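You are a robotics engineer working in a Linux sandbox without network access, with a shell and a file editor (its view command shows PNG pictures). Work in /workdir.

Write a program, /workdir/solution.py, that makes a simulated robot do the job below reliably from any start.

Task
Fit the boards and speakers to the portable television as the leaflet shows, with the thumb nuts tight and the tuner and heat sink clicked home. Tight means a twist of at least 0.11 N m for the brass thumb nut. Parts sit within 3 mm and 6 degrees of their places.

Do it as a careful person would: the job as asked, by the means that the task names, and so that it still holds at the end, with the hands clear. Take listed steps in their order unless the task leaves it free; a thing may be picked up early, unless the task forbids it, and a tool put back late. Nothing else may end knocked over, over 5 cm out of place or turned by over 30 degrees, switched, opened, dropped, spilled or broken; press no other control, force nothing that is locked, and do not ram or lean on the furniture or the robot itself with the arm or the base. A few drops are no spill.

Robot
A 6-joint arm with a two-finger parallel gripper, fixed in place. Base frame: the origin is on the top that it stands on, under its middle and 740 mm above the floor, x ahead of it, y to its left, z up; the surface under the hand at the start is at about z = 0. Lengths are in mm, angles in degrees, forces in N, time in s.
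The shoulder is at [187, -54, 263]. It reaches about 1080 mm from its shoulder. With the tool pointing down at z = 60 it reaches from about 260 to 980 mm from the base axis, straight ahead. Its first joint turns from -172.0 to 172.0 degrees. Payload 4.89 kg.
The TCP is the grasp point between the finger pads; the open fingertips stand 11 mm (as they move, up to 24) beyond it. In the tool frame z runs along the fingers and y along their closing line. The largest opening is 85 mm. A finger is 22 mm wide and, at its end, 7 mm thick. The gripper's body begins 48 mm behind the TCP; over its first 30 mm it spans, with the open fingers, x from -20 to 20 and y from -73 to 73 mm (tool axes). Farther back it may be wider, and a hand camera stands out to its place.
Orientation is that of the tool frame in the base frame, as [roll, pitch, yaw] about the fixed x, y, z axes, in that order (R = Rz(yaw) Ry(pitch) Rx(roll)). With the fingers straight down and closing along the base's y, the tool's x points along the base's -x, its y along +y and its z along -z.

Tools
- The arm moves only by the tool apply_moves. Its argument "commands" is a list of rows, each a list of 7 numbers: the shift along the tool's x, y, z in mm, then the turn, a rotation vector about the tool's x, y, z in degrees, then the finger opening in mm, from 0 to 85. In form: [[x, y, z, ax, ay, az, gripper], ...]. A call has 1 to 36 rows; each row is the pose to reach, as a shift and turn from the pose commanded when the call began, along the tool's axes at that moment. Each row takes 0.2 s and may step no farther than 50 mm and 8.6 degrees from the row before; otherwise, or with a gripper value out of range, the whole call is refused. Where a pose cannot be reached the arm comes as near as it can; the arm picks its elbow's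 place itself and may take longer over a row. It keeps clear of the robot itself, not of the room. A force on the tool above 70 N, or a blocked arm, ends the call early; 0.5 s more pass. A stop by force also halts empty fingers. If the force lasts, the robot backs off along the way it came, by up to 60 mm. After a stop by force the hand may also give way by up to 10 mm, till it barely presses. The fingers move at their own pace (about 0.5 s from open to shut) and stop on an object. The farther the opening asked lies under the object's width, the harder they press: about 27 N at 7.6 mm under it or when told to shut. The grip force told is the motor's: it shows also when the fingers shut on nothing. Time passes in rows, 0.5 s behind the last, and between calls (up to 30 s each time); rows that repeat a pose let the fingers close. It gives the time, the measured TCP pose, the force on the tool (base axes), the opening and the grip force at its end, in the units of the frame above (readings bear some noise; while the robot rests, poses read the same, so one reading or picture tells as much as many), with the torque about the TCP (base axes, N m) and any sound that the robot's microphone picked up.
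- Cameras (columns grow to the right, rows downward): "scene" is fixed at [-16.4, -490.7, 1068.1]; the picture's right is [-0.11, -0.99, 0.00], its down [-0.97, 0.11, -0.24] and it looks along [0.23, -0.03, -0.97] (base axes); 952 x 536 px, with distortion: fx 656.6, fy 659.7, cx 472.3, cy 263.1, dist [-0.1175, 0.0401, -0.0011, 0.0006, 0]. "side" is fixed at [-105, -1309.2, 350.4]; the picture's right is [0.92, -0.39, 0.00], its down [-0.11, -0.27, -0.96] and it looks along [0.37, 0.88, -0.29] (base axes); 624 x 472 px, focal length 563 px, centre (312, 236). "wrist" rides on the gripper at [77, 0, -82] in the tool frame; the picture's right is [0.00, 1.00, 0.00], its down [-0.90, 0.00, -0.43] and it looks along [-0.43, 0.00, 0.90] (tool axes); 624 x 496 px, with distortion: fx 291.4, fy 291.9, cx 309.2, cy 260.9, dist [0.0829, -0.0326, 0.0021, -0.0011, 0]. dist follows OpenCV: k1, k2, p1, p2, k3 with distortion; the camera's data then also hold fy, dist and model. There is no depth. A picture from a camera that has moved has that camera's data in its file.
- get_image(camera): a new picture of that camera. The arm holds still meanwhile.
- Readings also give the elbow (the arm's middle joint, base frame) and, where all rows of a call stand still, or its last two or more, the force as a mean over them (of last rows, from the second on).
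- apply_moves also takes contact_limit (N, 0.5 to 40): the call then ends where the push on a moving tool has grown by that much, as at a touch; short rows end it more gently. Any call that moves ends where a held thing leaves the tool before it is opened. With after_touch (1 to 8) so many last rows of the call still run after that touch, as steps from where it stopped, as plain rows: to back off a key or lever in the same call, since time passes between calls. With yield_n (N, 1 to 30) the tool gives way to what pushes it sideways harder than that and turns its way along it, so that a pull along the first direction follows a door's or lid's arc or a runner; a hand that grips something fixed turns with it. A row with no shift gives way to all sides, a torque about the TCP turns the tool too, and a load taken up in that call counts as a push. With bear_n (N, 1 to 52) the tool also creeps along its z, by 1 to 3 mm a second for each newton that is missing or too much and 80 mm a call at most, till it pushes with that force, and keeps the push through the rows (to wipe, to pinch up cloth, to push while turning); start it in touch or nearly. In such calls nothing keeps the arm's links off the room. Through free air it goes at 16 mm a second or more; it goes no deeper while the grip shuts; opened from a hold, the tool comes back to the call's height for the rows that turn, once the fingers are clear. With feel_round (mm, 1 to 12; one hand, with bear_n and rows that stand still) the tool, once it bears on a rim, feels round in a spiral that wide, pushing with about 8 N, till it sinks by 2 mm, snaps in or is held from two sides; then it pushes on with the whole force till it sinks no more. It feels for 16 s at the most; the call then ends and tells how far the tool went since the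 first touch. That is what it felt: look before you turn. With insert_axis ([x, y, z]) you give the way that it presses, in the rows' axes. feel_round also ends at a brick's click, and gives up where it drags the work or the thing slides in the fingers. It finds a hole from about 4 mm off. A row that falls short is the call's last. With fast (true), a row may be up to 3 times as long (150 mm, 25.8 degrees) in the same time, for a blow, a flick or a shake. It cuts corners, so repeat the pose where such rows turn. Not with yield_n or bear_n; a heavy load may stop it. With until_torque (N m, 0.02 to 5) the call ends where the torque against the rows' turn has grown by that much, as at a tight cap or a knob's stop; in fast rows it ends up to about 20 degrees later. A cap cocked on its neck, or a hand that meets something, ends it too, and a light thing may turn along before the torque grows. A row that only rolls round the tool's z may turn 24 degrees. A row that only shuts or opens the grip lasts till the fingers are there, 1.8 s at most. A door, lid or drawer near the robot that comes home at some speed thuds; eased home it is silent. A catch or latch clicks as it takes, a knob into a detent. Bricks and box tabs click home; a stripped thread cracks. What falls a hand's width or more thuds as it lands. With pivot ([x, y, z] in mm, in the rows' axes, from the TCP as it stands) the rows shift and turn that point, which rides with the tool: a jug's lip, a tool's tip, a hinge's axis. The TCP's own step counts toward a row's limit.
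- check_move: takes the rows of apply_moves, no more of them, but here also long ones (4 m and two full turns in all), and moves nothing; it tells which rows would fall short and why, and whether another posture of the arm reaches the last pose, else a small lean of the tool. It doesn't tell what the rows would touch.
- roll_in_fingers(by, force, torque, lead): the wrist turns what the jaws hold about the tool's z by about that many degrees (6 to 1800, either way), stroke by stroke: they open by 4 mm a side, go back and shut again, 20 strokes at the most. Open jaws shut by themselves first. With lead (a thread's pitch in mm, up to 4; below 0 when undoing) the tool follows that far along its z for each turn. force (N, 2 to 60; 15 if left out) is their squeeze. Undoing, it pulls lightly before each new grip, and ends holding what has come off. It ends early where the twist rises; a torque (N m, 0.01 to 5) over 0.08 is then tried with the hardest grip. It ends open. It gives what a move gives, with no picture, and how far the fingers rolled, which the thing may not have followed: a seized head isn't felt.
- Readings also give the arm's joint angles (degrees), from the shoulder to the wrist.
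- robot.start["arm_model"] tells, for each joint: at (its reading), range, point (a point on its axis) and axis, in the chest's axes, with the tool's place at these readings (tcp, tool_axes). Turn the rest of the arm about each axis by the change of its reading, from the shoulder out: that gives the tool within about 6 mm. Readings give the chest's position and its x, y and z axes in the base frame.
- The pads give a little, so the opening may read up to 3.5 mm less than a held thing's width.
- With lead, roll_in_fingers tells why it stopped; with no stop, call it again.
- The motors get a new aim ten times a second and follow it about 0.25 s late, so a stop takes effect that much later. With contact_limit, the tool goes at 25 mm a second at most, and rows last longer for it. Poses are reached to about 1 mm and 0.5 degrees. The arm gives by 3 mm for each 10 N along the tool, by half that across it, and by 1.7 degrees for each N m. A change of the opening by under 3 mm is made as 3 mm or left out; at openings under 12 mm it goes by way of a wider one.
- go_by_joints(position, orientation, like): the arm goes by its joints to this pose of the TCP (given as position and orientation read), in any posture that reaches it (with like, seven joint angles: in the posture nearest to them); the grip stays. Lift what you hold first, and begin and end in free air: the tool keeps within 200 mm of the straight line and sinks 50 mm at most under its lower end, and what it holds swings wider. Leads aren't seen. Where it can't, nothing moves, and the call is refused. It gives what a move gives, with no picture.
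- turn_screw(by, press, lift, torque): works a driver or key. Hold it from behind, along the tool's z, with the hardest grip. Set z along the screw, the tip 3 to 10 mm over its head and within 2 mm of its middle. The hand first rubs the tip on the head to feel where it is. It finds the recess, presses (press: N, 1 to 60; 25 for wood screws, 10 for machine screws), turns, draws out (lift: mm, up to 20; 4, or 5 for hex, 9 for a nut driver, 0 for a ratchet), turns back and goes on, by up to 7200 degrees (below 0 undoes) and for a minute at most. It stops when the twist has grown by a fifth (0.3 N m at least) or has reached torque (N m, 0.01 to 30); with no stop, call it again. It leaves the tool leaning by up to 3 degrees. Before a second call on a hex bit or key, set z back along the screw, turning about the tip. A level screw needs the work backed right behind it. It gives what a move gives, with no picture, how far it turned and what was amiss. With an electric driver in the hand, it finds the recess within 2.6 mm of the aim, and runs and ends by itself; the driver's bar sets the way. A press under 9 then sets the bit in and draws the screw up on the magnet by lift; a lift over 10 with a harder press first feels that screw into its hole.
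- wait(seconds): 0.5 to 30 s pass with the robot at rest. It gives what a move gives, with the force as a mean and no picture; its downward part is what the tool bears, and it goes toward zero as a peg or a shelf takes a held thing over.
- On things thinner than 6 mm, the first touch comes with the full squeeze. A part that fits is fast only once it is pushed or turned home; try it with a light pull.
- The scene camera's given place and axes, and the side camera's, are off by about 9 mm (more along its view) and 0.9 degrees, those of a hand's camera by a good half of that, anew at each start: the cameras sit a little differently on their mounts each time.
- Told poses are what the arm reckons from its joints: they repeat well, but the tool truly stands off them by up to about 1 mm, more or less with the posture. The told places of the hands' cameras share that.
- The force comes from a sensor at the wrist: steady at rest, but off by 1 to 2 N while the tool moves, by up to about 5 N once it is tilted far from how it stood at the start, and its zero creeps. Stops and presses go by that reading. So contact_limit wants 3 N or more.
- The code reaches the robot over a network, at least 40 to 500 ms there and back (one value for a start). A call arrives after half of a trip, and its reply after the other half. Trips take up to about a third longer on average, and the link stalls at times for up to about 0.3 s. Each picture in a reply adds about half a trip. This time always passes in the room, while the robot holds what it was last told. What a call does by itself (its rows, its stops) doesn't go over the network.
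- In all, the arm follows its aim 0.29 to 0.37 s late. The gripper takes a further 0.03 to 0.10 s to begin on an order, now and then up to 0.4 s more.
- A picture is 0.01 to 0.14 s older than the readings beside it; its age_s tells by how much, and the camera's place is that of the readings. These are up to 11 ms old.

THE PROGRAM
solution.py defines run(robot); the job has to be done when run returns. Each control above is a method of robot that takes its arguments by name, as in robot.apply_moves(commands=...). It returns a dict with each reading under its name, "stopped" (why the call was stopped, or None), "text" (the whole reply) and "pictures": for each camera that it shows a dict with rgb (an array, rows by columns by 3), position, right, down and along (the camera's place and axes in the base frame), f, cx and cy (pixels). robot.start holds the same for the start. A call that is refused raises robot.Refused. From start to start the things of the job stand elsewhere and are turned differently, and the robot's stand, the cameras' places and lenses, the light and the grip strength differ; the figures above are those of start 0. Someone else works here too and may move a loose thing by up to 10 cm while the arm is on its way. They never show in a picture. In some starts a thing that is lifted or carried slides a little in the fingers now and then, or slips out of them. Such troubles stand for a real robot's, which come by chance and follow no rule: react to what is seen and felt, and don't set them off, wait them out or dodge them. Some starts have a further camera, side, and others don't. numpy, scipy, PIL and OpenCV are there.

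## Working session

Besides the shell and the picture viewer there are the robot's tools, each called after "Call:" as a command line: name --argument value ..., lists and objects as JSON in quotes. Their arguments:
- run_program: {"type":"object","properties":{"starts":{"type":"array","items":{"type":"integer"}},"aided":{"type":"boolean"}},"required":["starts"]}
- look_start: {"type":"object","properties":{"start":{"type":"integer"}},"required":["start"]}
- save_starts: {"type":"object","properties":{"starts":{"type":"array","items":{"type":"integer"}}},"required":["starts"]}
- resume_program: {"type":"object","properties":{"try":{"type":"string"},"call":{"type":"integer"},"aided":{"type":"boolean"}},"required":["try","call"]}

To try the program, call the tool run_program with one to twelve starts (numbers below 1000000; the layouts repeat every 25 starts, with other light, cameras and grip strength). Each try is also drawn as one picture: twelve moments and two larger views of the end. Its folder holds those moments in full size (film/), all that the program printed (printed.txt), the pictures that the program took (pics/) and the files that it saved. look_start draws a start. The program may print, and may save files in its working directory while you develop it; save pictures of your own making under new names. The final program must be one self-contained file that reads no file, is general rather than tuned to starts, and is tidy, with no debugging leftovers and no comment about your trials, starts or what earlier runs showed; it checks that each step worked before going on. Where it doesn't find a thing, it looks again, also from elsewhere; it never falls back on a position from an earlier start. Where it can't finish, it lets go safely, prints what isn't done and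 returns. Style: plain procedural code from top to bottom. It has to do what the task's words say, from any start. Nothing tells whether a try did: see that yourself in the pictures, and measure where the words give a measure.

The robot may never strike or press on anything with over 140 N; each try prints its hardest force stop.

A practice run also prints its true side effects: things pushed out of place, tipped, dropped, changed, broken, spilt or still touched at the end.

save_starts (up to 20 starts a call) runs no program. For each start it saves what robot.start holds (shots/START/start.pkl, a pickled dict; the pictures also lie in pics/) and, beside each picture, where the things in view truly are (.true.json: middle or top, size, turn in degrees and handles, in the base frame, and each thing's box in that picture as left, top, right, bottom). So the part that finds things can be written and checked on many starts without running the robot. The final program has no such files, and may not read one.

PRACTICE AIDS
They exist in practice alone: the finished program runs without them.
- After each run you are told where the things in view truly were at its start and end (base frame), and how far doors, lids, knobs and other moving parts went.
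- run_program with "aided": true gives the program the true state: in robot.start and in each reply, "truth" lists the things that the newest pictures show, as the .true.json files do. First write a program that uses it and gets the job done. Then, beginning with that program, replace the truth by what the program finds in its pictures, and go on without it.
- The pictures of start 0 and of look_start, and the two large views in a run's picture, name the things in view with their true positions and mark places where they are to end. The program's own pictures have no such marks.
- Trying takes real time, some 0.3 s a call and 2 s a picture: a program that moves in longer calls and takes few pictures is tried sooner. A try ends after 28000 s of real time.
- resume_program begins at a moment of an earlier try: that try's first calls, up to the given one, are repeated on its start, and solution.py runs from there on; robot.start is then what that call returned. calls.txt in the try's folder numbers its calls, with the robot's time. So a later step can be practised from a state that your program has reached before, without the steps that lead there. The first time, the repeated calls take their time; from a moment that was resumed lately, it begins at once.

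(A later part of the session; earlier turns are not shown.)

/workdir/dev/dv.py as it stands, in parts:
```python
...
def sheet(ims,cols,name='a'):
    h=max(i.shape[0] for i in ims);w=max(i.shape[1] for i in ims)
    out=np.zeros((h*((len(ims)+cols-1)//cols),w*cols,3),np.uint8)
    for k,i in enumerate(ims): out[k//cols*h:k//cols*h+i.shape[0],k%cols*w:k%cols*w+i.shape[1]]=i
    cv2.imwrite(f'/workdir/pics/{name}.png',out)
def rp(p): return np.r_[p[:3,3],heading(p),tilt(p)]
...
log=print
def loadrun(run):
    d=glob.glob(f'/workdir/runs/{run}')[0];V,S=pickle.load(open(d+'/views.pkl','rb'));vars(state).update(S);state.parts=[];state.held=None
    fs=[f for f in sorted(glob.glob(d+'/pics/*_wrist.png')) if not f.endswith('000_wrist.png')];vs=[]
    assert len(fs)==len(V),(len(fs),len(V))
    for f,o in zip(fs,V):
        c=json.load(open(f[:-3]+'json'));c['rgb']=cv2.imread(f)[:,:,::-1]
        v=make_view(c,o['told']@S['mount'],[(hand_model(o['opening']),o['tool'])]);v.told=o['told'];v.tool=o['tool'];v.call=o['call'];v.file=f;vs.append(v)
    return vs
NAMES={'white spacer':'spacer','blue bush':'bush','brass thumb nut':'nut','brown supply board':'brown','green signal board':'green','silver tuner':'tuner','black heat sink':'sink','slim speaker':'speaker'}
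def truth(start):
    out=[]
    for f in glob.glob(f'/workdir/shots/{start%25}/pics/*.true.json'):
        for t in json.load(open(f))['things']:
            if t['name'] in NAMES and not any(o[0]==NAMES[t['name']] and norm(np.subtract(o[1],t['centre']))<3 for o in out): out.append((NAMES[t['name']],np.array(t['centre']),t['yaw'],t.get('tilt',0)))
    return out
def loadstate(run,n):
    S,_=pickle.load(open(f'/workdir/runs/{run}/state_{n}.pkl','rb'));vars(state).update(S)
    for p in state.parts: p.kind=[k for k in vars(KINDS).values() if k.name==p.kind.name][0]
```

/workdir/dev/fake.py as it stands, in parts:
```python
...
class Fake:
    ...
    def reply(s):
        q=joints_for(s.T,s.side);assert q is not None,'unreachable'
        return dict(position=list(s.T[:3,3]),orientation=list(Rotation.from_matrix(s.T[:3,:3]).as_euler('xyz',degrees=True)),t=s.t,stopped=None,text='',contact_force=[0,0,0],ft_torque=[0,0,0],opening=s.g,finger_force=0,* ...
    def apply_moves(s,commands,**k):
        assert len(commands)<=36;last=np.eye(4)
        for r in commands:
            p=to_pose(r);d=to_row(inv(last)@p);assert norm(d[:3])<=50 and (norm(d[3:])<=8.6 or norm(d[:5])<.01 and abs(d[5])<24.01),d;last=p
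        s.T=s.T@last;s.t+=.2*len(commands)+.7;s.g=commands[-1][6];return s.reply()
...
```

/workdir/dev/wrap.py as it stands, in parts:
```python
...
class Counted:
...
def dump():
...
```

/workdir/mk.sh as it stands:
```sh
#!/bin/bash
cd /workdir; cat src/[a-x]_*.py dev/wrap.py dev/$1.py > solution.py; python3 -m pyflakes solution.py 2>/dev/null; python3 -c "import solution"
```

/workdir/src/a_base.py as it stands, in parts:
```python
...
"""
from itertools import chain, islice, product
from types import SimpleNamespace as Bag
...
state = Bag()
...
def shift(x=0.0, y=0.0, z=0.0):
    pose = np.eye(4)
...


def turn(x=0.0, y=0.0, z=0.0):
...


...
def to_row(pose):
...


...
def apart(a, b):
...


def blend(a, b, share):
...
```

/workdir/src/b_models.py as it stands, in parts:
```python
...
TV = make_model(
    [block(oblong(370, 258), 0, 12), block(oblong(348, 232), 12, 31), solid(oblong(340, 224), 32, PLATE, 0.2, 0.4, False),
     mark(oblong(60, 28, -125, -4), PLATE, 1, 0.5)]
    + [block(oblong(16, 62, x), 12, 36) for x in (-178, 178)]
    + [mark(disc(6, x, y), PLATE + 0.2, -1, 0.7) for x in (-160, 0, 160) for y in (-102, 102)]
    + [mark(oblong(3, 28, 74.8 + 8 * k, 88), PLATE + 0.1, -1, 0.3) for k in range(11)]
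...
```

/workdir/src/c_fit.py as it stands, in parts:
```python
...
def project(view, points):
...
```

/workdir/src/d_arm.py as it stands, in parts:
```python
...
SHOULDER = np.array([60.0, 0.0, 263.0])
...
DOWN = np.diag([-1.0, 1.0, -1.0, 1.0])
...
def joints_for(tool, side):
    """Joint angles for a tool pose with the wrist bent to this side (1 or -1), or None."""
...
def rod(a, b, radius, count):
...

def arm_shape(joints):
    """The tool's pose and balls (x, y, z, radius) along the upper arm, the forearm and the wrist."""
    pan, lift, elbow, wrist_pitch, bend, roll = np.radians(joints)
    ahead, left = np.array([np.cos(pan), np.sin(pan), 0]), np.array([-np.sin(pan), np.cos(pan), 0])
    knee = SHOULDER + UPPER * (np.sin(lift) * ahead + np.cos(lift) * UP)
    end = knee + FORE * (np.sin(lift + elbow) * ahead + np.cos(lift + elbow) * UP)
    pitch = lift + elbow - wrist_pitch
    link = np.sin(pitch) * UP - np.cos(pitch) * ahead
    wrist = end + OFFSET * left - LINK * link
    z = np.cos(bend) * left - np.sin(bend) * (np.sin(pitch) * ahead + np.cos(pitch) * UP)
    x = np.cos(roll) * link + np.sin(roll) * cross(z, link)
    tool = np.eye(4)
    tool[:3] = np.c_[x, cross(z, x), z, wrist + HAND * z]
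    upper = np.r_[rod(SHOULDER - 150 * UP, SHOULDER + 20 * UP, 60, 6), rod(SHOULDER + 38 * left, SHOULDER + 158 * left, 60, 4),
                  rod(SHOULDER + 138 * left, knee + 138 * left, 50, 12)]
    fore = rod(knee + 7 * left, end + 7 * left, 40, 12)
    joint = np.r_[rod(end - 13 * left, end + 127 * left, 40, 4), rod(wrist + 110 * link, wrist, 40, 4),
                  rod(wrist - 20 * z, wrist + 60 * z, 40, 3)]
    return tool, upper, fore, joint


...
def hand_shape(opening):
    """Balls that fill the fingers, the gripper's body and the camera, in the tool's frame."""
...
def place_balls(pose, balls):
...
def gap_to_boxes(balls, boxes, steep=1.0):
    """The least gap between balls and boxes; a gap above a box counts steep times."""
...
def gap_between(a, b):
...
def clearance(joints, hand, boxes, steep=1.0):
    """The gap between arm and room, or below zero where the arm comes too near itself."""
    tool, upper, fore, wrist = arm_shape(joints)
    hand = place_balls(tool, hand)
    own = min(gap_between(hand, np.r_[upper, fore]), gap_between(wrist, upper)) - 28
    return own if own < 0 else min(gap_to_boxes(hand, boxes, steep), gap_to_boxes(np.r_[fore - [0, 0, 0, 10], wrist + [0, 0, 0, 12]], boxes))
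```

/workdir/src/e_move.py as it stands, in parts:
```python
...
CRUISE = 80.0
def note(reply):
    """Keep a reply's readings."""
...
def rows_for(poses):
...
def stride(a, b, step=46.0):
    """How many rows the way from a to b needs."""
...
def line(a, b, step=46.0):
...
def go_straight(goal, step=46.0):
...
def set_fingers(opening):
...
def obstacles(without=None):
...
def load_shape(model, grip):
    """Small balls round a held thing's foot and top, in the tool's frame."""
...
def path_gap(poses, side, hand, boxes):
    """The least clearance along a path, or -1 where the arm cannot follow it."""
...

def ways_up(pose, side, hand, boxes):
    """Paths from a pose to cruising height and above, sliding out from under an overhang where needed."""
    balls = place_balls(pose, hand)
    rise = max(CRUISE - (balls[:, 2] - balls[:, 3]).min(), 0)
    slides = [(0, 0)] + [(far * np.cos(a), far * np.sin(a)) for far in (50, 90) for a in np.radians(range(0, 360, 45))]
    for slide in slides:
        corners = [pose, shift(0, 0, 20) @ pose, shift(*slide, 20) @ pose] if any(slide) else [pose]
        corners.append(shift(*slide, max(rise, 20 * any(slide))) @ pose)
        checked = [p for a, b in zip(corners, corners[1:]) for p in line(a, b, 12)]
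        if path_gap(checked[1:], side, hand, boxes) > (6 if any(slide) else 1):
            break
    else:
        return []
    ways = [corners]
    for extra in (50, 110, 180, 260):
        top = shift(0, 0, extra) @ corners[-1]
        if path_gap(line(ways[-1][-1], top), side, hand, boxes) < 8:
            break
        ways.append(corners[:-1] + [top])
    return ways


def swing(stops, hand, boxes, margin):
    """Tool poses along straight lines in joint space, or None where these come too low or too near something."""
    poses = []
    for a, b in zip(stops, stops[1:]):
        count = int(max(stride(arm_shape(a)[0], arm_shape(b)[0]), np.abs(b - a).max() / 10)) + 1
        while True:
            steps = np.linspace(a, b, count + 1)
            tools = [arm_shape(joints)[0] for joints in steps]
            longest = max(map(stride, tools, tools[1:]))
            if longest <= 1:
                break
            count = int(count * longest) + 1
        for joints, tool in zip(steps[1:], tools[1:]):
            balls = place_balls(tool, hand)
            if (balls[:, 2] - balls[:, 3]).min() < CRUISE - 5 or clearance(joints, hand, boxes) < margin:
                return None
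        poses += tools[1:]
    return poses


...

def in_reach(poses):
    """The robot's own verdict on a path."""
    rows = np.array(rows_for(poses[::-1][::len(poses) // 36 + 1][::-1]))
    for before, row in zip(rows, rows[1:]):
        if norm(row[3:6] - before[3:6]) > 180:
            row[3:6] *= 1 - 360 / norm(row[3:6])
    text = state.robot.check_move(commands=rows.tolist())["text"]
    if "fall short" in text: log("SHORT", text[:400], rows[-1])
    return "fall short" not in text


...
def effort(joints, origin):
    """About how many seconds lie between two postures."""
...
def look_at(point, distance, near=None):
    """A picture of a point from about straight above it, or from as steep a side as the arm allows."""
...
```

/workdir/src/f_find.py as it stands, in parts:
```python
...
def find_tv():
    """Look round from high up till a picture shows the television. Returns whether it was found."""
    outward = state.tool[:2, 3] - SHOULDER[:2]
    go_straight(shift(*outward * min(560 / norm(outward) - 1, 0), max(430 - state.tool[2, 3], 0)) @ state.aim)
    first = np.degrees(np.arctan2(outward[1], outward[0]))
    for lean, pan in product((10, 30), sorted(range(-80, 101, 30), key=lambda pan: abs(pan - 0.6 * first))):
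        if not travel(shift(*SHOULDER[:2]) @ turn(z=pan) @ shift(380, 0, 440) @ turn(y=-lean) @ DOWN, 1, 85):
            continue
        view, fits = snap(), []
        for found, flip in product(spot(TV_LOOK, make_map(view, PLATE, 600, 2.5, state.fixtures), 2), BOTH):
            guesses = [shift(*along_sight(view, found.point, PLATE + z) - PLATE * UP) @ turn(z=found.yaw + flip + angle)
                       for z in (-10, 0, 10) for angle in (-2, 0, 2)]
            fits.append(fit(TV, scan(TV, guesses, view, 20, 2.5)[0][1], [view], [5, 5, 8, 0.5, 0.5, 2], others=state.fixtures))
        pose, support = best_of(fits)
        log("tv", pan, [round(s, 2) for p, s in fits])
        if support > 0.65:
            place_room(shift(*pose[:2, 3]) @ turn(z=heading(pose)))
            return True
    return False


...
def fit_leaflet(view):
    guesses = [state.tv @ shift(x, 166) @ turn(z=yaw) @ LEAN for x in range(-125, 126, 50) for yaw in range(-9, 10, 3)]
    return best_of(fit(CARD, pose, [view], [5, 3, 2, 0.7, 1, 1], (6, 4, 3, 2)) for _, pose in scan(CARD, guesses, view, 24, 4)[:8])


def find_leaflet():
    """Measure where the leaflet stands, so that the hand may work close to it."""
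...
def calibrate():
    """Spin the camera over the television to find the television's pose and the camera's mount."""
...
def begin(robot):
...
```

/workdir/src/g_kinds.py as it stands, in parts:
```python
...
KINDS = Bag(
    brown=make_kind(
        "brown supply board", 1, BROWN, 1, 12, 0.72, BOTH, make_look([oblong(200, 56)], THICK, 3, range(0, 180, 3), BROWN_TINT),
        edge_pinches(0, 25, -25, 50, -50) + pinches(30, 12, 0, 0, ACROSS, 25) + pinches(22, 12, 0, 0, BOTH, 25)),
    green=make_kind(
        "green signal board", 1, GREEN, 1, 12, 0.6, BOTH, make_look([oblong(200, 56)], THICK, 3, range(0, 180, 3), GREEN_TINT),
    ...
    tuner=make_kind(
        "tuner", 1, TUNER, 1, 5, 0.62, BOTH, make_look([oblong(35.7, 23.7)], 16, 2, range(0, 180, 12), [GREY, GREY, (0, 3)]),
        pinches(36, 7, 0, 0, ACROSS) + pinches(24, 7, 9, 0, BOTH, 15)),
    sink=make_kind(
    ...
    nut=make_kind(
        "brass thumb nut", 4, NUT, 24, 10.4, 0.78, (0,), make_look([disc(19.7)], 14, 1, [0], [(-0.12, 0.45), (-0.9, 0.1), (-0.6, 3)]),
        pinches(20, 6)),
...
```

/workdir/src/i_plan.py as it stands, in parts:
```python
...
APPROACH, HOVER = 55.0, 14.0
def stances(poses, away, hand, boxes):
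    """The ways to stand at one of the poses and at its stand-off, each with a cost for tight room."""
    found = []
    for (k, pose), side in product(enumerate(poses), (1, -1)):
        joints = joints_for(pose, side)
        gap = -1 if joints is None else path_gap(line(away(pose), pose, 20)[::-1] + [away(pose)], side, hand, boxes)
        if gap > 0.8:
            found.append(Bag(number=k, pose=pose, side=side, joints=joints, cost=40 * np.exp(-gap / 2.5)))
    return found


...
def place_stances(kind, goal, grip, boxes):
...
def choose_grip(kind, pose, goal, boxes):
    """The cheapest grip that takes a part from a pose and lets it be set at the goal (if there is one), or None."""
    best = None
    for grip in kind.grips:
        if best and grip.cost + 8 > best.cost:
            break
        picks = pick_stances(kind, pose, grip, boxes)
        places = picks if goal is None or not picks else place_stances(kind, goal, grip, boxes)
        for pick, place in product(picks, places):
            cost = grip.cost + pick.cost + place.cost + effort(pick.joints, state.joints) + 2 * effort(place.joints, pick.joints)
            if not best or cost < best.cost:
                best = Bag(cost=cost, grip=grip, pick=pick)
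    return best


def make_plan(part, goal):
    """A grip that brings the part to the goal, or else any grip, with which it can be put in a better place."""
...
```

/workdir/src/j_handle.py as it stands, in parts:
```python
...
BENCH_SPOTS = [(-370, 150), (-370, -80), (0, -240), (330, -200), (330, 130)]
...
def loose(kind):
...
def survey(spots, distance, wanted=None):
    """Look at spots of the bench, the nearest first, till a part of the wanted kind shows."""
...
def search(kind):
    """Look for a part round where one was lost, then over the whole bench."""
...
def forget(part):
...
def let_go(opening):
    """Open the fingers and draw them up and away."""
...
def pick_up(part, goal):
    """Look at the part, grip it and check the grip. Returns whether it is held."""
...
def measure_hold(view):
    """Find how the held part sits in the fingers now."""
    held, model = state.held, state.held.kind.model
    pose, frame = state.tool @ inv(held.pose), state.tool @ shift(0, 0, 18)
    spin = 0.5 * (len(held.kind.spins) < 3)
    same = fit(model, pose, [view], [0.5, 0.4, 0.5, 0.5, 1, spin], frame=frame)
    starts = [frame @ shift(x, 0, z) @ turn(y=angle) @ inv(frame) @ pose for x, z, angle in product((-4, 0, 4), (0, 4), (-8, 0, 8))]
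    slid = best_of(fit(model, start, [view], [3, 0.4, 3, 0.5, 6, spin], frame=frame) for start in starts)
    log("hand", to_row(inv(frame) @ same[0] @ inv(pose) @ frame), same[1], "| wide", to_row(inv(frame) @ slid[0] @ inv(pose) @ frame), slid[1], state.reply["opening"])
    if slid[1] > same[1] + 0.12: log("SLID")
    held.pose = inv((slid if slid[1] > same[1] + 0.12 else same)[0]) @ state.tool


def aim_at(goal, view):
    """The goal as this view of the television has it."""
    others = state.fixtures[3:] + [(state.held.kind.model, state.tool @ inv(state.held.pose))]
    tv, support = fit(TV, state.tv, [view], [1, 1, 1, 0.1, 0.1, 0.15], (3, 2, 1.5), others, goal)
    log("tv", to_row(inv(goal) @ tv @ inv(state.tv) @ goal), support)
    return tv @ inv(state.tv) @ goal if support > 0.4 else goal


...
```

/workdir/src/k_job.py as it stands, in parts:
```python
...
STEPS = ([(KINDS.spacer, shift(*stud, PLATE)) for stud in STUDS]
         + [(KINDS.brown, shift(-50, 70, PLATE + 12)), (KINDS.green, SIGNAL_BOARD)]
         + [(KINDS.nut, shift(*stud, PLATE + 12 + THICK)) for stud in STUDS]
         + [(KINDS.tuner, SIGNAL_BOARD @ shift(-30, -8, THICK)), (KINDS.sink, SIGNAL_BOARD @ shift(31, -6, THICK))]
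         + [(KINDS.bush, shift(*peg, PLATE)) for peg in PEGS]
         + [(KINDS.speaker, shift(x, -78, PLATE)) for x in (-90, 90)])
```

```bash
cd /workdir && python3 - <<'E'
p='src/d_arm.py';s=open(p).read()
s=s.replace("""    fore = rod(knee + 7 * left, end + 7 * left, 40, 12)
""","""    fore = rod(knee + 7 * left, end + 7 * left, 40, 12)
    fore[:3, 3] = 66, 60, 54
""")
s=s.replace("""    return own if own < 0 else min(gap_to_boxes(hand, boxes, steep), gap_to_boxes(np.r_[fore - [0, 0, 0, 10], wrist + [0, 0, 0, 12]], boxes))""",
"""    return own if own < 0 else min(gap_to_boxes(hand, boxes, steep), gap_to_boxes(np.r_[fore, wrist + [0, 0, 0, 12]], boxes))""")
open(p,'w').write(s)

p='src/e_move.py';s=open(p).read()
old=s[s.index('def swing('):s.index('def in_reach')]
new='''def swing(a, b, hand, boxes, margin):
    """Tool poses along a straight line in joint space, or None where it comes too low or too near something."""
    count = int(max(stride(arm_shape(a)[0], arm_shape(b)[0]), np.abs(b - a).max() / 10)) + 1
    while True:
        steps = np.linspace(a, b, count + 1)
        tools = [arm_shape(joints)[0] for joints in steps]
        longest = max(map(stride, tools, tools[1:]))
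        if longest <= 1:
            break
        count = int(count * longest) + 1
    for joints, tool in zip(steps[:0:-1], tools[:0:-1]):
        if lowest(tool, hand) < CRUISE - 5 or clearance(joints, hand, boxes) < margin:
            return None
    return tools[1:]


def detour(a, b, side, hand, boxes, margin):
    """Tool poses from posture a to posture b by way of others, found by growing a random tree from each end."""
    dice, trees = np.random.default_rng(0), ([[a]], [[b]])
    for k in range(600):
        near, far = trees[k % 2], trees[1 - k % 2]
        path = near[dice.integers(len(near))]
        new = path[-1] + dice.normal(size=6) * [12, 15, 15, 15, 10, 30] * dice.choice([0.3, 1, 2])
        other = min(far, key=lambda way: norm(way[-1] - new))
        sound = joints_for(arm_shape(new)[0], side)
        if sound is not None and norm(sound - new) < 1 and swing(path[-1], new, hand, boxes, margin):
            near.append(path + [new])
            if swing(new, other[-1], hand, boxes, margin):
                stops, poses = (near[-1] + other[::-1])[::-1 if k % 2 else 1], []
                while len(stops) > 1:
                    legs = ((n, swing(stops[0], stops[n], hand, boxes, margin)) for n in range(len(stops) - 1, 0, -1))
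                    n, leg = next((n, leg) for n, leg in legs if leg)
                    stops, poses = stops[n:], poses + leg + leg[-1:]
                return poses
    return None


def find_route(start, goal, side, hand, boxes):
    """Rows from start to goal: up, across and down."""
    ups, downs = ways_up(start, side, hand, boxes), ways_up(goal, side, hand, boxes)
    pairs = sorted(product(range(len(ups)), range(len(downs))), key=sum)
    for k, (up, down) in enumerate((ups[i], downs[j]) for i, j in pairs + pairs[-1:]):
        a, b = joints_for(up[-1], side), joints_for(down[-1], side)
        margin = np.clip(0.8 * min(clearance(end, hand, boxes) for end in (a, b)), 1, 20)
        across = swing(a, b, hand, boxes, margin) if k < len(pairs) else detour(a, b, side, hand, boxes, margin)
        if across:
            legs = [[p for a, b in zip(way, way[1:]) if stride(a, b) > 0.01 for p in line(a, b) + [b]] for way in (up, down[::-1])]
            return legs[0] + across + across[-1:] + legs[1]
    return None


'''
s=s.replace(old,new)
s=s.replace('''    balls = place_balls(pose, hand)
    rise = max(CRUISE - (balls[:, 2] - balls[:, 3]).min(), 0)
''','''    rise = max(CRUISE - lowest(pose, hand), 0)
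''')
s=s.replace("if path_gap(checked[1:], side, hand, boxes) > (6 if any(slide) else 1):","if path_gap(checked[1:] or checked, side, hand, boxes) > (6 if any(slide) else 1):")
s=s.replace('''def ways_up(''','''def lowest(tool, hand):
    balls = place_balls(tool, hand)
    return (balls[:, 2] - balls[:, 3]).min()


def ways_up(''')
open(p,'w').write(s)

p='src/f_find.py';s=open(p).read()
s=s.replace('''    go_straight(shift(*outward * min(560 / norm(outward) - 1, 0), max(430 - state.tool[2, 3], 0)) @ state.aim)
''','''    inward = shift(*SHOULDER) @ turn(z=max(-95 - state.joints[0], 0)) @ shift(*-SHOULDER)
    go_straight(inward @ shift(*outward * min(560 / norm(outward) - 1, 0), max(430 - state.tool[2, 3], 0)) @ state.aim)
''')
open(p,'w').write(s)

p='src/i_plan.py';s=open(p).read()
s=s.replace("found.append(Bag(number=k, pose=pose, side=side, joints=joints, cost=40 * np.exp(-gap / 2.5)))",
"""has_exit = cache(partial(ways_up, away(pose), side, hand, boxes))
            found.append(Bag(number=k, pose=pose, side=side, joints=joints, cost=40 * np.exp(-gap / 2.5), has_exit=has_exit))""")
old=s[s.index("        for pick, place in product(picks, places):"):s.index("    return best\n")]
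new='''        plans = [Bag(grip=grip, pick=pick, place=place, cost=grip.cost + pick.cost + place.cost + effort(pick.joints, state.joints)
                     + 2 * effort(place.joints, pick.joints)) for pick, place in product(picks, places)]
        plans = sorted(plans + [best] * bool(best), key=lambda plan: plan.cost)
        best = next((plan for plan in plans if plan.pick.has_exit() and plan.place.has_exit()), None)
'''
s=s.replace(old,new);open(p,'w').write(s)
p='src/a_base.py';s=open(p).read()
s=s.replace("from itertools","from functools import cache, partial\nfrom itertools");open(p,'w').write(s)
p='src/j_handle.py';s=open(p).read()
old=s[s.index("    starts = [frame @ shift(x, 0, z)"):s.index("def aim_at")]
new='''    log("hand", to_row(inv(frame) @ same[0] @ inv(pose) @ frame), same[1], state.reply["opening"])
    held.pose = inv(same[0]) @ state.tool


'''
s=s.replace(old,new);open(p,'w').write(s)
E
cd dev; cat u9.py | head -40
```

```text
from overlay import tvpose
exec(open('/workdir/dev/dv.py').read())
import time,sys
rows=pickle.load(open('/tmp/rows.pkl','rb'))
G=shift(50,-2,46)
JOBS=[('spacer',shift(*a,PLATE)) for a in STUDS]+[('brown',shift(-50,70,46)),('green',G)]+[('nut',shift(*a,47.6)) for a in STUDS]+[('sink',G@shift(31,-6,THICK)),('tuner',G@shift(-30,-8,THICK))]+[('bush',shift(*a,PLATE)) for a in PEGS]+[('speaker',shift(x,-78,PLATE)) for x in(-90,90)]
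for L in map(int,sys.argv[1:]):
    o,R=tvpose(L);tv=np.eye(4);tv[:3,:3]=R;tv[:3,3]=o;state.fixtures=[(TABLE,np.eye(4)),(STAND,np.eye(4))];place_room(tv,tv@shift(*{2:(9,164),3:(-2,172),9:(-52,161),18:(-92,169),22:(-19,153),11:(14,155),21:(-3,161),4:(0,172),10:(0,173),14:(0,172),19:(-7,165),0:(22,148)}.get(L,(0,172)))@LEAN)
    state.parts=[];state.joints=joints_for(tv@shift(0,0,200)@DOWN@turn(z=1),1);t0=time.time();out=[]
    mine=[r for r in rows if r[1]%25==L]
    for k,c,yaw,tl in truth(L):
        if k in('tuner','sink'): continue
        p=shift(*c[:2],{'brown':c[2]-12.2,'green':c[2]-7}.get(k,0))@turn(z=yaw)
        m=[r for r in mine if r[0]==k]
        if k in('brown','green') and m: p=min(m,key=lambda r:r[-3])[-2]
        elif tl: out.append(f'({k} tilt {tl} unknown)')
        state.parts.append(Bag(kind=getattr(KINDS,k),pose=p))
    for k in('tuner','sink'):
        m=[r for r in mine if r[0]==k]
        if m: state.parts.append(Bag(kind=getattr(KINDS,k),pose=m[0][-2]))
    for k,place in JOBS:
        kind=getattr(KINDS,k);c=[p for p in state.parts if p.kind is kind];goal=tv@place
        if c:
            part=min(c,key=lambda p:apart(p.pose,goal));t=time.time();plan=make_plan(part,goal)
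            if plan is None: out.append(f'NO {k} {part.pose[:2,3].round()}')
            else:
                if plan.goal is not goal or plan.grip.cost>12 or plan.pick.cost+plan.place.cost>12: out.append(f"{k}{'*STAGE' if plan.goal is not goal else ''} g{plan.grip.cost:.0f} p{plan.pick.cost:.0f}/{plan.place.cost:.0f} {time.time()-t:.0f}s")
                state.joints=plan.place.joints
            state.parts=[p for p in state.parts if p is not part]
        state.fixtures.append((kind.model,goal))
    print(L,f'{time.time()-t0:.0f}s',out,flush=True)
```

```bash
cd /workdir/dev; cat > v3.py <<'E'
from dv import *
import time
_d=detour;N=[0]
def detour(*a):
    N[0]+=1;t=time.time();r=_d(*a);print(f' detour {time.time()-t:.1f}s rows {r and len(r)}',end=';');return r
for run in sys.argv[1:]:
    loadstate(run,0);t0=time.time();tool=state.tv@shift(0,0,200)@DOWN@turn(z=1);side=1;state.joints=joints_for(tool,1);print(run,end=' ')
    for n,(kind,place) in enumerate(STEPS):
        goal=state.tv@place
        if loose(kind):
            part=min(loose(kind),key=lambda p:apart(p.pose,goal));plan=make_plan(part,goal)
            if not plan: print('NOPLAN',n,end=' ');continue
            if plan.grip.cost>20: print(f'[{n} grip {plan.grip.cost:.0f}]',end=' ')
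            if plan.pick.side!=side:
                side=plan.pick.side;tool=shift(60,0)@turn(z=-70)@shift(400,0,240)@DOWN@turn(z=1)
            hand=np.r_[hand_shape(50),hand_shape(plan.grip.opening)]
            if not find_route(tool,plan.pick.pose@shift(0,0,-APPROACH),side,hand,obstacles()): print('NOWAY pick',n,end=' ')
            forget(part);hand=np.r_[hand_shape(plan.grip.width),load_shape(kind.model,plan.grip.pose)];tool=plan.pick.pose
            if plan.place.side!=side:
                side=plan.place.side;tool=shift(60,0)@turn(z=-70)@shift(400,0,240)@DOWN@turn(z=1)
            g=shift(0,0,kind.entry+HOVER)@plan.place.pose
            if not find_route(tool,g,side,hand,obstacles()): print('NOWAY place',n,end=' ')
            tool=g;state.joints=plan.place.joints
        state.fixtures.append((kind.model,goal))
    print(f'{time.time()-t0:.0f}s',flush=True)
E
(python3 v3.py 018_start225 018_start226 018_start227 018_start228 > /tmp/a.txt 2>&1 &) ; python3 v3.py 018_start229 018_start230 018_start231 018_start232; sleep 5; cat /tmp/a.txt
```

```text
018_start229 NOWAY place 4 NOWAY pick 13 [16 grip 41] 24s
018_start230 [4 grip 22] NOWAY place 4 [5 grip 40] [16 grip 41] 18s
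018_start231 7s
018_start232 16s
018_start225 9s
018_start226 9s
018_start227 [5 grip 40] 13s
018_start228 [5 grip 50] 11s
```

```bash
cd /workdir/dev; python3 - <<'E'
from dv import *
for run,n in (('018_start229',4),):
    loadstate(run,n);kind=STEPS[n][0];goal=state.tv@STEPS[n][1];part=loose(kind)[0];plan=make_plan(part,goal);forget(part)
    print(rp(part.pose),plan.grip.cost,plan.pick.joints,plan.place.joints)
    hand=np.r_[hand_shape(plan.grip.width),load_shape(kind.model,plan.grip.pose)];B=obstacles()
    for t,s in ((plan.pick.pose,plan.pick.side),(shift(0,0,26)@plan.place.pose,plan.place.side)):
        print(len(ways_up(t,s,hand,B)),[round(path_gap([shift(0,0,z)@t],s,hand,B),1) for z in (0,12,24,36,48,60,70)])
        j=joints_for(shift(0,0,48)@t,s);tool,u,f,w=arm_shape(j);h=place_balls(tool,hand);print(j,gap_between(h,u),gap_between(h,f),gap_between(w,u),gap_to_boxes(h,B),gap_to_boxes(f,B))
loadstate('018_start229',0)
for p in loose(KINDS.bush):
    plan=make_plan(p,state.tv@STEPS[13][1]);print(rp(p.pose),plan.grip.cost,plan.pick.joints,plan.pick.cost,len(ways_up(plan.pick.pose@shift(0,0,-55),plan.pick.side,np.r_[hand_shape(50),hand_shape(29)],obstacles())))
E
grep -A6 "KEPT 4" ../runs/018_start229/log.txt | cut -c1-130
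```

```text
[231.1  -30.15  16.06   0.51   0.4 ] 5.0 [-50.8   21.98 145.3  -12.33 -90.1  -51.32] [-64.16  32.56 111.48 -35.96 -90.    25.55]
0 [np.float64(-1.0), np.float64(5.9), np.float64(5.9), np.float64(5.9), np.float64(-2.3), np.float64(-8.4), np.float64(-12.3)]
[-50.8   11.33 144.28 -24.01 -90.1  -51.32] 25.727642808849296 108.06797126028724 37.35997458316207 -1.0 135.7939772340751
3 [np.float64(47.9), np.float64(77.2), np.float64(110.6), np.float64(132.2), np.float64(129.3), np.float64(126.7), np.float64(124.8)]
[-64.16  24.52 109.36 -46.12 -90.    25.55] 213.96796305976125 103.83673004684235 180.5943475593063 67.65298724875646 129.3019589084906
[ 180.63 -531.47    0.      0.      0.  ] 10.0 [-86.17  35.6  116.83 154.79 101.77  78.59] 2.3032776073592274 5
[ 154.17 -653.98    0.      0.      0.  ] 10.0 [-89.67  44.05  99.11 149.17 100.41  59.78] 2.303277607358991 5
[  70.21 -454.42    0.      0.      0.  ] 10.0 [-99.44  29.69 131.25 162.93 101.84  80.36] 2.3032776073585985 5
[  11.39 -490.19    0.      0.      0.  ] 16.0 [-99.94  34.96 117.02 143.3  112.46 111.79] 1.7448705873972283 5
[217 365] KEPT 4
[226 389] look brown supply board [230.92 -30.28  15.85   0.32   0.16] 0.91 grip 5.0 56 cost 9.87 -1
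[227 389] hover [231.36 -30.54  15.81   0.26   0.36] 0.86
[229 394] lower [ 0.2   0.1  -0.17] [-0.5, -0.1, 0.4]  None
[231 395] grip 55.9 31.7 [-0.8, 0.3, 1.1] [ 0.26 -0.32  0.05  0.18 -0.22 -0.1 ] 0.82
[234 401] hand [ 0.44  0.05  0.01  0.    0.16 -0.08] 0.82 | wide [ 0.48  0.07  0.06 -0.03  0.3  -0.1 ] 0.83 55.9
[234 401] tv [ 0.59 -0.65 -0.46  0.   -0.   -0.1 ] 0.82
```

```bash
cd /workdir && python3 - <<'E'
p='src/e_move.py';s=open(p).read()
old=s[s.index("    slides = [(0, 0)]"):s.index("    ways = [corners]")]
new='''    slides = [(far * np.cos(a), far * np.sin(a)) for far in (50, 90) for a in np.radians(range(0, 360, 45))]
    for margin, slide in [(1, (0, 0)), *product((6, 2), slides)]:
        corners = [pose, shift(0, 0, 20) @ pose, shift(*slide, 20) @ pose] if any(slide) else [pose]
        corners.append(shift(*slide, max(rise, 20 * any(slide))) @ pose)
        checked = [p for a, b in zip(corners, corners[1:]) for p in line(a, b, 12)]
        if path_gap(checked[1:] or checked, side, hand, boxes) > margin:
            break
    else:
        return []
'''
s=s.replace(old,new);open(p,'w').write(s)
E
cat > dev/m7.py <<'E'
def run(robot):
    robot=Counted(robot);begin(robot);dice=np.random.default_rng(int(abs(robot.start['position'][0])))
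    try:
        if not find_tv() or not calibrate(): print('NO TV');return
        find_leaflet();survey(BENCH_SPOTS,380)
        todo=[p for k in ('tuner','sink','speaker','nut','bush','spacer','green') for p in loose(getattr(KINDS,k))]
        todo=[Bag(kind=p.kind,pose=p.pose) for p in todo]
        for k,old in enumerate(todo):
            near=[p for p in loose(old.kind) if apart(p.pose,old.pose)<20]
            goal=state.tv@[pl for kk,pl in STEPS if kk is old.kind][0]
            if not near or not pick_up(near[0],goal): continue
            held=state.held;options=place_stances(held.kind,goal,held,obstacles())
            st=min(options,key=lambda s:s.cost+effort(s.joints,state.joints))
            hand=np.r_[hand_shape(held.width),load_shape(held.kind.model,held.pose)]
            route=st.side==state.side and find_route(state.aim,shift(0,0,30)@st.pose,st.side,hand,obstacles())
            if not route: let_go(held.release);continue
            slow=k%2
            if slow: route=[p for a,b in zip([state.aim]+route,route) for p in (blend(a,b,.5),b)]
            route=route[:30];n=int(dice.integers(min(3+3*slow,len(route)-2),max(len(route)*0.7,4+3*slow)))
            rows=rows_for(route[:n+3])
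            for r in rows[n:]: r[6]=held.width+8
            note(robot.apply_moves(commands=rows));state.aim=state.tool;state.grip=held.width+8;state.held=None
            at=(route[min(n+1,len(route)-1)]@inv(held.pose))[:3,3]
            if state.reply['opening']<held.width+3: set_fingers(held.width+8)
            log('DROP',held.kind.name,'slow' if slow else 'fast',at)
            view=look_at(at*[1,1,0],330)
            if view is None: continue
            name={'tuner':'silver tuner','heat sink':'black heat sink'}.get(held.kind.name,held.kind.name)
            known=[p.pose[:2,3] for p in state.parts]+done
            new=[t for t in TRUTH.get(view.call,[]) if t['name']==name and all(norm(np.subtract(t['centre'][:2],q))>8 for q in known)]
            if not new: log('LANDED ?');continue
            t=min(new,key=lambda t:norm(np.subtract(t['centre'][:2],at[:2])));done.append(np.array(t['centre'][:2]))
            log('LANDED',name,'slow' if slow else 'fast',t['centre'],'tilt',t['tilt'],'roll',round(norm(np.subtract(t['centre'][:2],at[:2]))))
            state.fixtures.append((held.kind.model,shift(*t['centre'][:2],t['centre'][2]-held.kind.model.boxes[0,5])))
            if t['tilt']>10 or t['centre'][2]>30:
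                look_at(np.array(t['centre'],float),170)
                j=state.joints+[0,0,0,0,0,-100 if state.joints[5]>0 else 100]
                look_at(np.array(t['centre'],float),150,j)
    except Exception:
        import traceback;t=traceback.format_exc();log(t);print('CRASH',t.splitlines()[-1])
    finally: dump()
done=[]
E
sed -i 's/pinches(36, 7, 0, 0, ACROSS)/pinches(36, 7, 0, 0, ACROSS)/; s/"tuner", 1, TUNER, 1, 5, 0.62/"tuner", 1, TUNER, 1, 5, 0.55/; s/NUT, 24, 10.4, 0.78/NUT, 24, 10.4, 0.7/' src/g_kinds.py; ./mk.sh m7
```

```text
(no output)
```

Call:
run_program --starts '[250,256,262,267]' --aided true

```text
start 250: the program ran to its end; ended at 444 s after 313 calls; force stops 0; side effects: none; picture: runs/020_start250/film.png
truly, at the start (base frame, mm): white spacer middle [198.0, -813.0, 6.0], turned -177.0 degrees; blue bush middle [41.0, -798.0, 5.0], turned 176.0 degrees; white spacer middle [145.0, -792.0, 6.0], turned -52.0 degrees; blue bush middle [64.0, -655.0, 5.0], turned -121.0 degrees; white spacer middle [173.0, -682.0, 6.0], turned -92.0 degrees; blue bush middle [73.0, -570.0, 5.0], turned 80.0 degrees; white spacer middle [104.0, -631.0, 6.0], turned -170.0 degrees; blue bush middle [108.0, -876.0, 5.0], turned -144.0 degrees; slim speaker middle [411.0, -191.0, 12.0], turned 164.0 degrees; slim speaker middle [316.0, -737.0, 12.0], turned 166.0 degrees; brown supply board middle [232.0, -180.0, 28.0], turned 0.0 degrees; green signal board middle [232.0, -90.0, 23.0], turned 0.0 degrees; brass thumb nut middle [324.0, -799.0, 7.0], turned -24.0 degrees; brass thumb nut middle [280.0, -801.0, 7.0], turned -101.0 degrees; brass thumb nut middle [239.0, -671.0, 7.0], turned -133.0 degrees; brass thumb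 nut middle [383.0, -846.0, 7.0], turned -92.0 degrees
truly, at the end (base frame, mm): white spacer middle [285.0, -676.0, 6.0], turned 176.0 degrees; blue bush middle [68.0, -746.0, 5.0], turned -144.0 degrees; white spacer middle [231.0, -700.0, 6.0], turned -40.0 degrees; blue bush middle [170.0, -395.0, 39.0], turned -144.0 degrees; white spacer middle [274.0, -548.0, 40.0], turned 100.0 degrees; blue bush middle [111.0, -545.0, 7.0], turned 119.0 degrees; white spacer middle [119.0, -620.0, 6.0], turned -147.0 degrees; blue bush middle [124.0, -818.0, 5.0], turned -111.0 degrees; slim speaker middle [412.0, -192.0, 12.0], turned 166.0 degrees; slim speaker middle [237.0, -580.0, 46.0], turned 62.0 degrees; brown supply board middle [232.0, -180.0, 28.0], turned 0.0 degrees; green signal board middle [253.0, -91.0, 23.0], turned 1.0 degrees; brass thumb nut middle [262.0, -791.0, 9.0], turned -167.0 degrees; brass thumb nut middle [399.0, -679.0, 7.0], turned 121.0 degrees; brass thumb nut middle [316.0, -506.0, 41.0], turned -126.0 degrees; brass thumb nut middle [375.0, -788.0, 7.0], turned -99.0 degrees

start 256: the program ran to its end; ended at 460 s after 332 calls; force stops 0; side effects: none; picture: runs/020_start256/film.png
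truly, at the start (base frame, mm): white spacer middle [259.0, -815.0, 6.0], turned 58.0 degrees; blue bush middle [139.0, -557.0, 5.0], turned 76.0 degrees; white spacer middle [98.0, -592.0, 6.0], turned -72.0 degrees; blue bush middle [104.0, -775.0, 5.0], turned -103.0 degrees; white spacer middle [247.0, -657.0, 6.0], turned 15.0 degrees; blue bush middle [97.0, -628.0, 5.0], turned -60.0 degrees; white spacer middle [236.0, -615.0, 6.0], turned 133.0 degrees; blue bush middle [266.0, -693.0, 5.0], turned 119.0 degrees; slim speaker middle [422.0, 56.0, 12.0], turned -139.0 degrees; slim speaker middle [399.0, -678.0, 12.0], turned -108.0 degrees; brown supply board middle [282.0, -130.0, 28.0], turned 0.0 degrees; green signal board middle [282.0, -40.0, 23.0], turned 0.0 degrees; brass thumb nut middle [405.0, -776.0, 7.0], turned -57.0 degrees; brass thumb nut middle [315.0, -842.0, 7.0], turned -151.0 degrees; brass thumb nut middle [479.0, -652.0, 7.0], turned -25.0 degrees; brass thumb nut middle [506.0, -695.0, 7.0], turned 44.0 degrees
truly, at the end (base frame, mm): white spacer middle [301.0, -766.0, 6.0], turned 86.0 degrees; blue bush middle [137.0, -556.0, 5.0], turned 54.0 degrees; white spacer middle [284.0, -455.0, 40.0], turned -87.0 degrees; blue bush middle [213.0, -650.0, 5.0], turned -65.0 degrees; white spacer middle [279.0, -634.0, 6.0], turned 22.0 degrees; blue bush middle [176.0, -513.0, 5.0], turned 110.0 degrees; white spacer middle [337.0, -454.0, 40.0], turned 108.0 degrees; blue bush middle [390.0, -578.0, 19.0], turned 167.0 degrees; slim speaker middle [435.0, 18.0, 12.0], turned -150.0 degrees; slim speaker middle [342.0, -611.0, 17.0], turned -156.0 degrees; brown supply board middle [282.0, -130.0, 28.0], turned 0.0 degrees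; green signal board middle [337.0, -280.0, 41.0], turned -52.0 degrees; brass thumb nut middle [472.0, -514.0, 12.0], turned -139.0 degrees; brass thumb nut middle [387.0, -732.0, 7.0], turned -121.0 degrees; brass thumb nut middle [479.0, -625.0, 7.0], turned -3.0 degrees; brass thumb nut middle [456.0, -490.0, 9.0], turned 118.0 degrees

start 262: the program ran to its end; ended at 456 s after 276 calls; force stops 0; side effects: bp main is still touched; picture: runs/020_start262/film.png
truly, at the start (base frame, mm): white spacer middle [516.0, -119.0, 6.0], turned 106.0 degrees; blue bush middle [300.0, -264.0, 5.0], turned 167.0 degrees; white spacer middle [441.0, -75.0, 6.0], turned 141.0 degrees; blue bush middle [608.0, -65.0, 5.0], turned 162.0 degrees; white spacer middle [604.0, -139.0, 6.0], turned 79.0 degrees; blue bush middle [529.0, -78.0, 5.0], turned 72.0 degrees; white spacer middle [483.0, -248.0, 6.0], turned 26.0 degrees; blue bush middle [469.0, -141.0, 5.0], turned -161.0 degrees; slim speaker middle [993.0, -448.0, 12.0], turned -144.0 degrees; slim speaker middle [405.0, -432.0, 12.0], turned 176.0 degrees; brown supply board middle [970.0, -282.0, 28.0], turned -90.0 degrees; green signal board middle [1060.0, -282.0, 23.0], turned -90.0 degrees; brass thumb nut middle [330.0, -326.0, 7.0], turned 118.0 degrees; brass thumb nut middle [438.0, -498.0, 7.0], turned -15.0 degrees; brass thumb nut middle [314.0, -371.0, 7.0], turned 128.0 degrees; brass thumb nut middle [376.0, -365.0, 7.0], turned -115.0 degrees
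truly, at the end (base frame, mm): white spacer middle [720.0, -269.0, 40.0], turned 122.0 degrees; white spacer middle [658.0, -227.0, 40.0], turned 144.0 degrees; blue bush middle [608.0, -65.0, 5.0], turned 175.0 degrees; white spacer middle [709.0, -222.0, 40.0], turned 71.0 degrees; blue bush middle [643.0, -134.0, 5.0], turned 77.0 degrees; blue bush middle [597.0, -86.0, 5.0], turned -92.0 degrees; slim speaker middle [994.0, -451.0, 12.0], turned -143.0 degrees; slim speaker middle [682.0, -351.0, 46.0], turned 178.0 degrees; brown supply board middle [970.0, -282.0, 28.0], turned -90.0 degrees; green signal board middle [1060.0, -282.0, 23.0], turned -90.0 degrees; brass thumb nut middle [481.0, -429.0, 7.0], turned 134.0 degrees; brass thumb nut middle [314.0, -371.0, 7.0], turned 128.0 degrees; brass thumb nut middle [412.0, -390.0, 7.0], turned -121.0 degrees; silver tuner middle [392.0, -503.0, 8.0], turned 82.0 degrees; black heat sink middle [440.0, -337.0, 10.0], turned -119.0 degrees; purple screen cloth middle [1400.0, -313.0, 19.0], its own corners [[1491.0, -245.0, 19.0], [1408.0, -318.0, 1.0], [1354.0, -366.0, 1.0], [1503.0, -341.0, 1.0]], 24% lying open
CRASH ValueError: min() iterable argument is empty

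start 267: the program ran to its end; ended at 445 s after 303 calls; force stops 0; side effects: none; picture: runs/020_start267/film.png
truly, at the start (base frame, mm): white spacer middle [183.0, -817.0, 6.0], turned -48.0 degrees; blue bush middle [201.0, -702.0, 5.0], turned -18.0 degrees; white spacer middle [80.0, -855.0, 6.0], turned -48.0 degrees; blue bush middle [171.0, -747.0, 5.0], turned -21.0 degrees; white spacer middle [166.0, -589.0, 6.0], turned 12.0 degrees; blue bush middle [136.0, -692.0, 5.0], turned 75.0 degrees; white spacer middle [41.0, -585.0, 6.0], turned -173.0 degrees; blue bush middle [76.0, -659.0, 5.0], turned 39.0 degrees; slim speaker middle [461.0, -86.0, 12.0], turned 117.0 degrees; slim speaker middle [293.0, -730.0, 12.0], turned -5.0 degrees; brown supply board middle [232.0, -130.0, 28.0], turned 0.0 degrees; green signal board middle [232.0, -40.0, 23.0], turned 0.0 degrees; brass thumb nut middle [297.0, -677.0, 7.0], turned 1.0 degrees; brass thumb nut middle [396.0, -625.0, 7.0], turned -5.0 degrees; brass thumb nut middle [275.0, -827.0, 7.0], turned 22.0 degrees; brass thumb nut middle [332.0, -624.0, 7.0], turned 164.0 degrees
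truly, at the end (base frame, mm): white spacer middle [182.0, -817.0, 6.0], turned -53.0 degrees; blue bush middle [202.0, -506.0, 39.0], turned -55.0 degrees; white spacer middle [290.0, -631.0, 6.0], turned -19.0 degrees; blue bush middle [183.0, -683.0, 5.0], turned -38.0 degrees; white spacer middle [297.0, -417.0, 40.0], turned 61.0 degrees; blue bush middle [165.0, -648.0, 5.0], turned 142.0 degrees; white spacer middle [248.0, -448.0, 40.0], turned 165.0 degrees; blue bush middle [95.0, -626.0, 5.0], turned 28.0 degrees; slim speaker middle [403.0, -181.0, 17.0], turned 112.0 degrees; slim speaker middle [246.0, -651.0, 17.0], turned -47.0 degrees; brown supply board middle [232.0, -130.0, 28.0], turned 0.0 degrees; green signal board middle [281.0, -39.0, 23.0], turned 2.0 degrees; brass thumb nut middle [297.0, -677.0, 7.0], turned -6.0 degrees; brass thumb nut middle [397.0, -546.0, 19.0], turned -21.0 degrees; brass thumb nut middle [275.0, -827.0, 7.0], turned 22.0 degrees; brass thumb nut middle [359.0, -405.0, 41.0], turned 146.0 degrees
```

```bash
cd /workdir; cat runs/020_*/log.txt | grep LANDED | sed -E 's/^\[[0-9 ]+\] LANDED //; s/\[[0-9.-]+, [0-9.-]+, ([0-9.]+)\]/z\1/' | awk '{k=$(NF-6)" "$(NF-5); a[k]=a[k] " (" $(NF-4) " t" $(NF-2) " r" $NF ")"} END{for(k in a) print k, a[k]}' 2>/dev/null | sed 's/\.0//g' | sort; cat runs/020_*/log.txt | grep -c "LANDED ?"; grep -E "[A-Z]{4}|  !" runs/020_*/log.txt | grep -vE "LANDED|DROP" | cut -c1-170 | head -14;  grep -E "LANDED|DROP" runs/020_start262/log.txt | tail -5
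```

```text
8
runs/020_start250/log.txt:[73 119]   ! apply_moves None thud [ 376. -236.  150.]
runs/020_start250/log.txt:[107 165]   ! apply_moves stopped in row 5: the held thing left the tool; the commanded pose is now the measured one None [ 335. -768.  115.]
runs/020_start250/log.txt:[127 195] MISSED
runs/020_start250/log.txt:[228 326]   ! apply_moves None thud [  90. -702.  126.]
runs/020_start250/log.txt:[242 344]   ! apply_moves None thud [ 289. -598.  120.]
runs/020_start250/log.txt:[276 389]   ! apply_moves None thud [ 320. -590.  123.]
runs/020_start256/log.txt:[59 92]   ! apply_moves None thud [ 325. -592.  118.]
runs/020_start256/log.txt:[108 163]   ! apply_moves None thud [ 426. -377.  124.]
runs/020_start256/log.txt:[163 240]   ! apply_moves None thud [ 405. -683.  130.]
runs/020_start256/log.txt:[197 282]   ! apply_moves None thud [ 190. -601.  135.]
runs/020_start256/log.txt:[231 326]   ! apply_moves None thud [ 169. -504.  114.]
runs/020_start262/log.txt:[136 234]   ! apply_moves None thud [ 480. -505.  161.]
runs/020_start267/log.txt:[43 79]   ! apply_moves None thud [ 435. -648.  199.]
runs/020_start267/log.txt:[114 185] MISSED
[226 376] DROP white spacer slow [ 749.04 -292.71   93.06]
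[229 378] LANDED white spacer slow [720.0, -269.0, 40.0] tilt 0 roll 37
[246 405] DROP white spacer fast [ 719.4  -371.59   91.67]
[257 427] DROP white spacer slow [ 682.43 -243.98  103.61]
[260 429] LANDED white spacer slow [658.0, -227.0, 40.0] tilt 0 roll 30
```

```bash
cd /workdir && python3 - <<'E'
import re,glob,collections
d=collections.defaultdict(list)
for f in glob.glob('runs/020_*/log.txt'):
    for l in open(f):
        m=re.search(r'LANDED (.*) (slow|fast) \[.*, (\S+)\] tilt (\d+) roll (\d+)',l)
        if m: d[m[1],m[2]].append(f'z{float(m[3]):.0f}/t{m[4]}/r{m[5]}')
for k in sorted(d): print(*k,*d[k])
E
cd dev; python3 - <<'E'
from dv import *
ims=[]
for run in sorted(glob.glob('/workdir/runs/020_*')):
    run=run.split('/')[-1];vs=loadrun(run);T=pickle.load(open(f'/workdir/runs/{run}/truth.pkl','rb'));seen={}
    for v in vs:
        for t in T.get(v.call,[]):
            c=np.array(t['centre']);d=norm(c-v.eye[:3,3]);px=project(v,c[None])[0]
            if t['name'] in NAMES and t['tilt']>10 and 'board' not in t['name'] and c[2]<60 and d<185 and norm(px-[310,215])<60:
                k=(t['name'],*np.round(c/9));seen[k]=seen.get(k,0)+1
                if seen[k]>2: continue
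                r=max(t['size'])*0.85*291/d;M=np.array([[80/r,0,80-px[0]*80/r],[0,80/r,80-px[1]*80/r]])
                im=cv2.warpAffine(v.rgb[:,:,::-1].astype(np.uint8),M,(160,160),flags=cv2.INTER_CUBIC)
                cv2.putText(im,f"{run[-3:]}:{v.call} t{t['tilt']} z{c[2]:.0f}",(1,10),0,0.36,(0,255,255));ims.append(im)
print(len(ims));sheet(ims[:42],7)
E
```

```text
blue bush fast z19/t49/r170 z5/t180/r146 z5/t0/r57 z7/t90/r45 z39/t0/r80 z5/t180/r64 z5/t0/r79 z5/t0/r173
blue bush slow z5/t0/r42 z5/t0/r41 z39/t0/r52 z5/t0/r33 z5/t0/r35 z5/t0/r32 z5/t0/r44 z5/t0/r35
brass thumb nut fast z12/t144/r100 z9/t90/r23 z9/t90/r235 z7/t0/r126 z19/t0/r63 z7/t0/r77
brass thumb nut slow z7/t0/r37 z7/t0/r34 z41/t0/r53 z41/t0/r46 z7/t0/r34 z7/t0/r20
green signal board fast z41/t0/r66 z23/t0/r29 z23/t6/r1
slim speaker fast z16/t6/r58 z12/t0/r29 z17/t90/r139 z12/t0/r64
slim speaker slow z17/t90/r65 z46/t0/r68 z24/t90/r5 z46/t0/r7
white spacer fast z6/t0/r8 z40/t90/r95 z6/t0/r77 z6/t90/r54 z40/t0/r89 z6/t0/r85 z40/t0/r73
white spacer slow z6/t90/r54 z40/t0/r30 z40/t180/r46 z6/t0/r47 z6/t0/r37 z40/t90/r55 z40/t0/r37 z40/t0/r30
30
```

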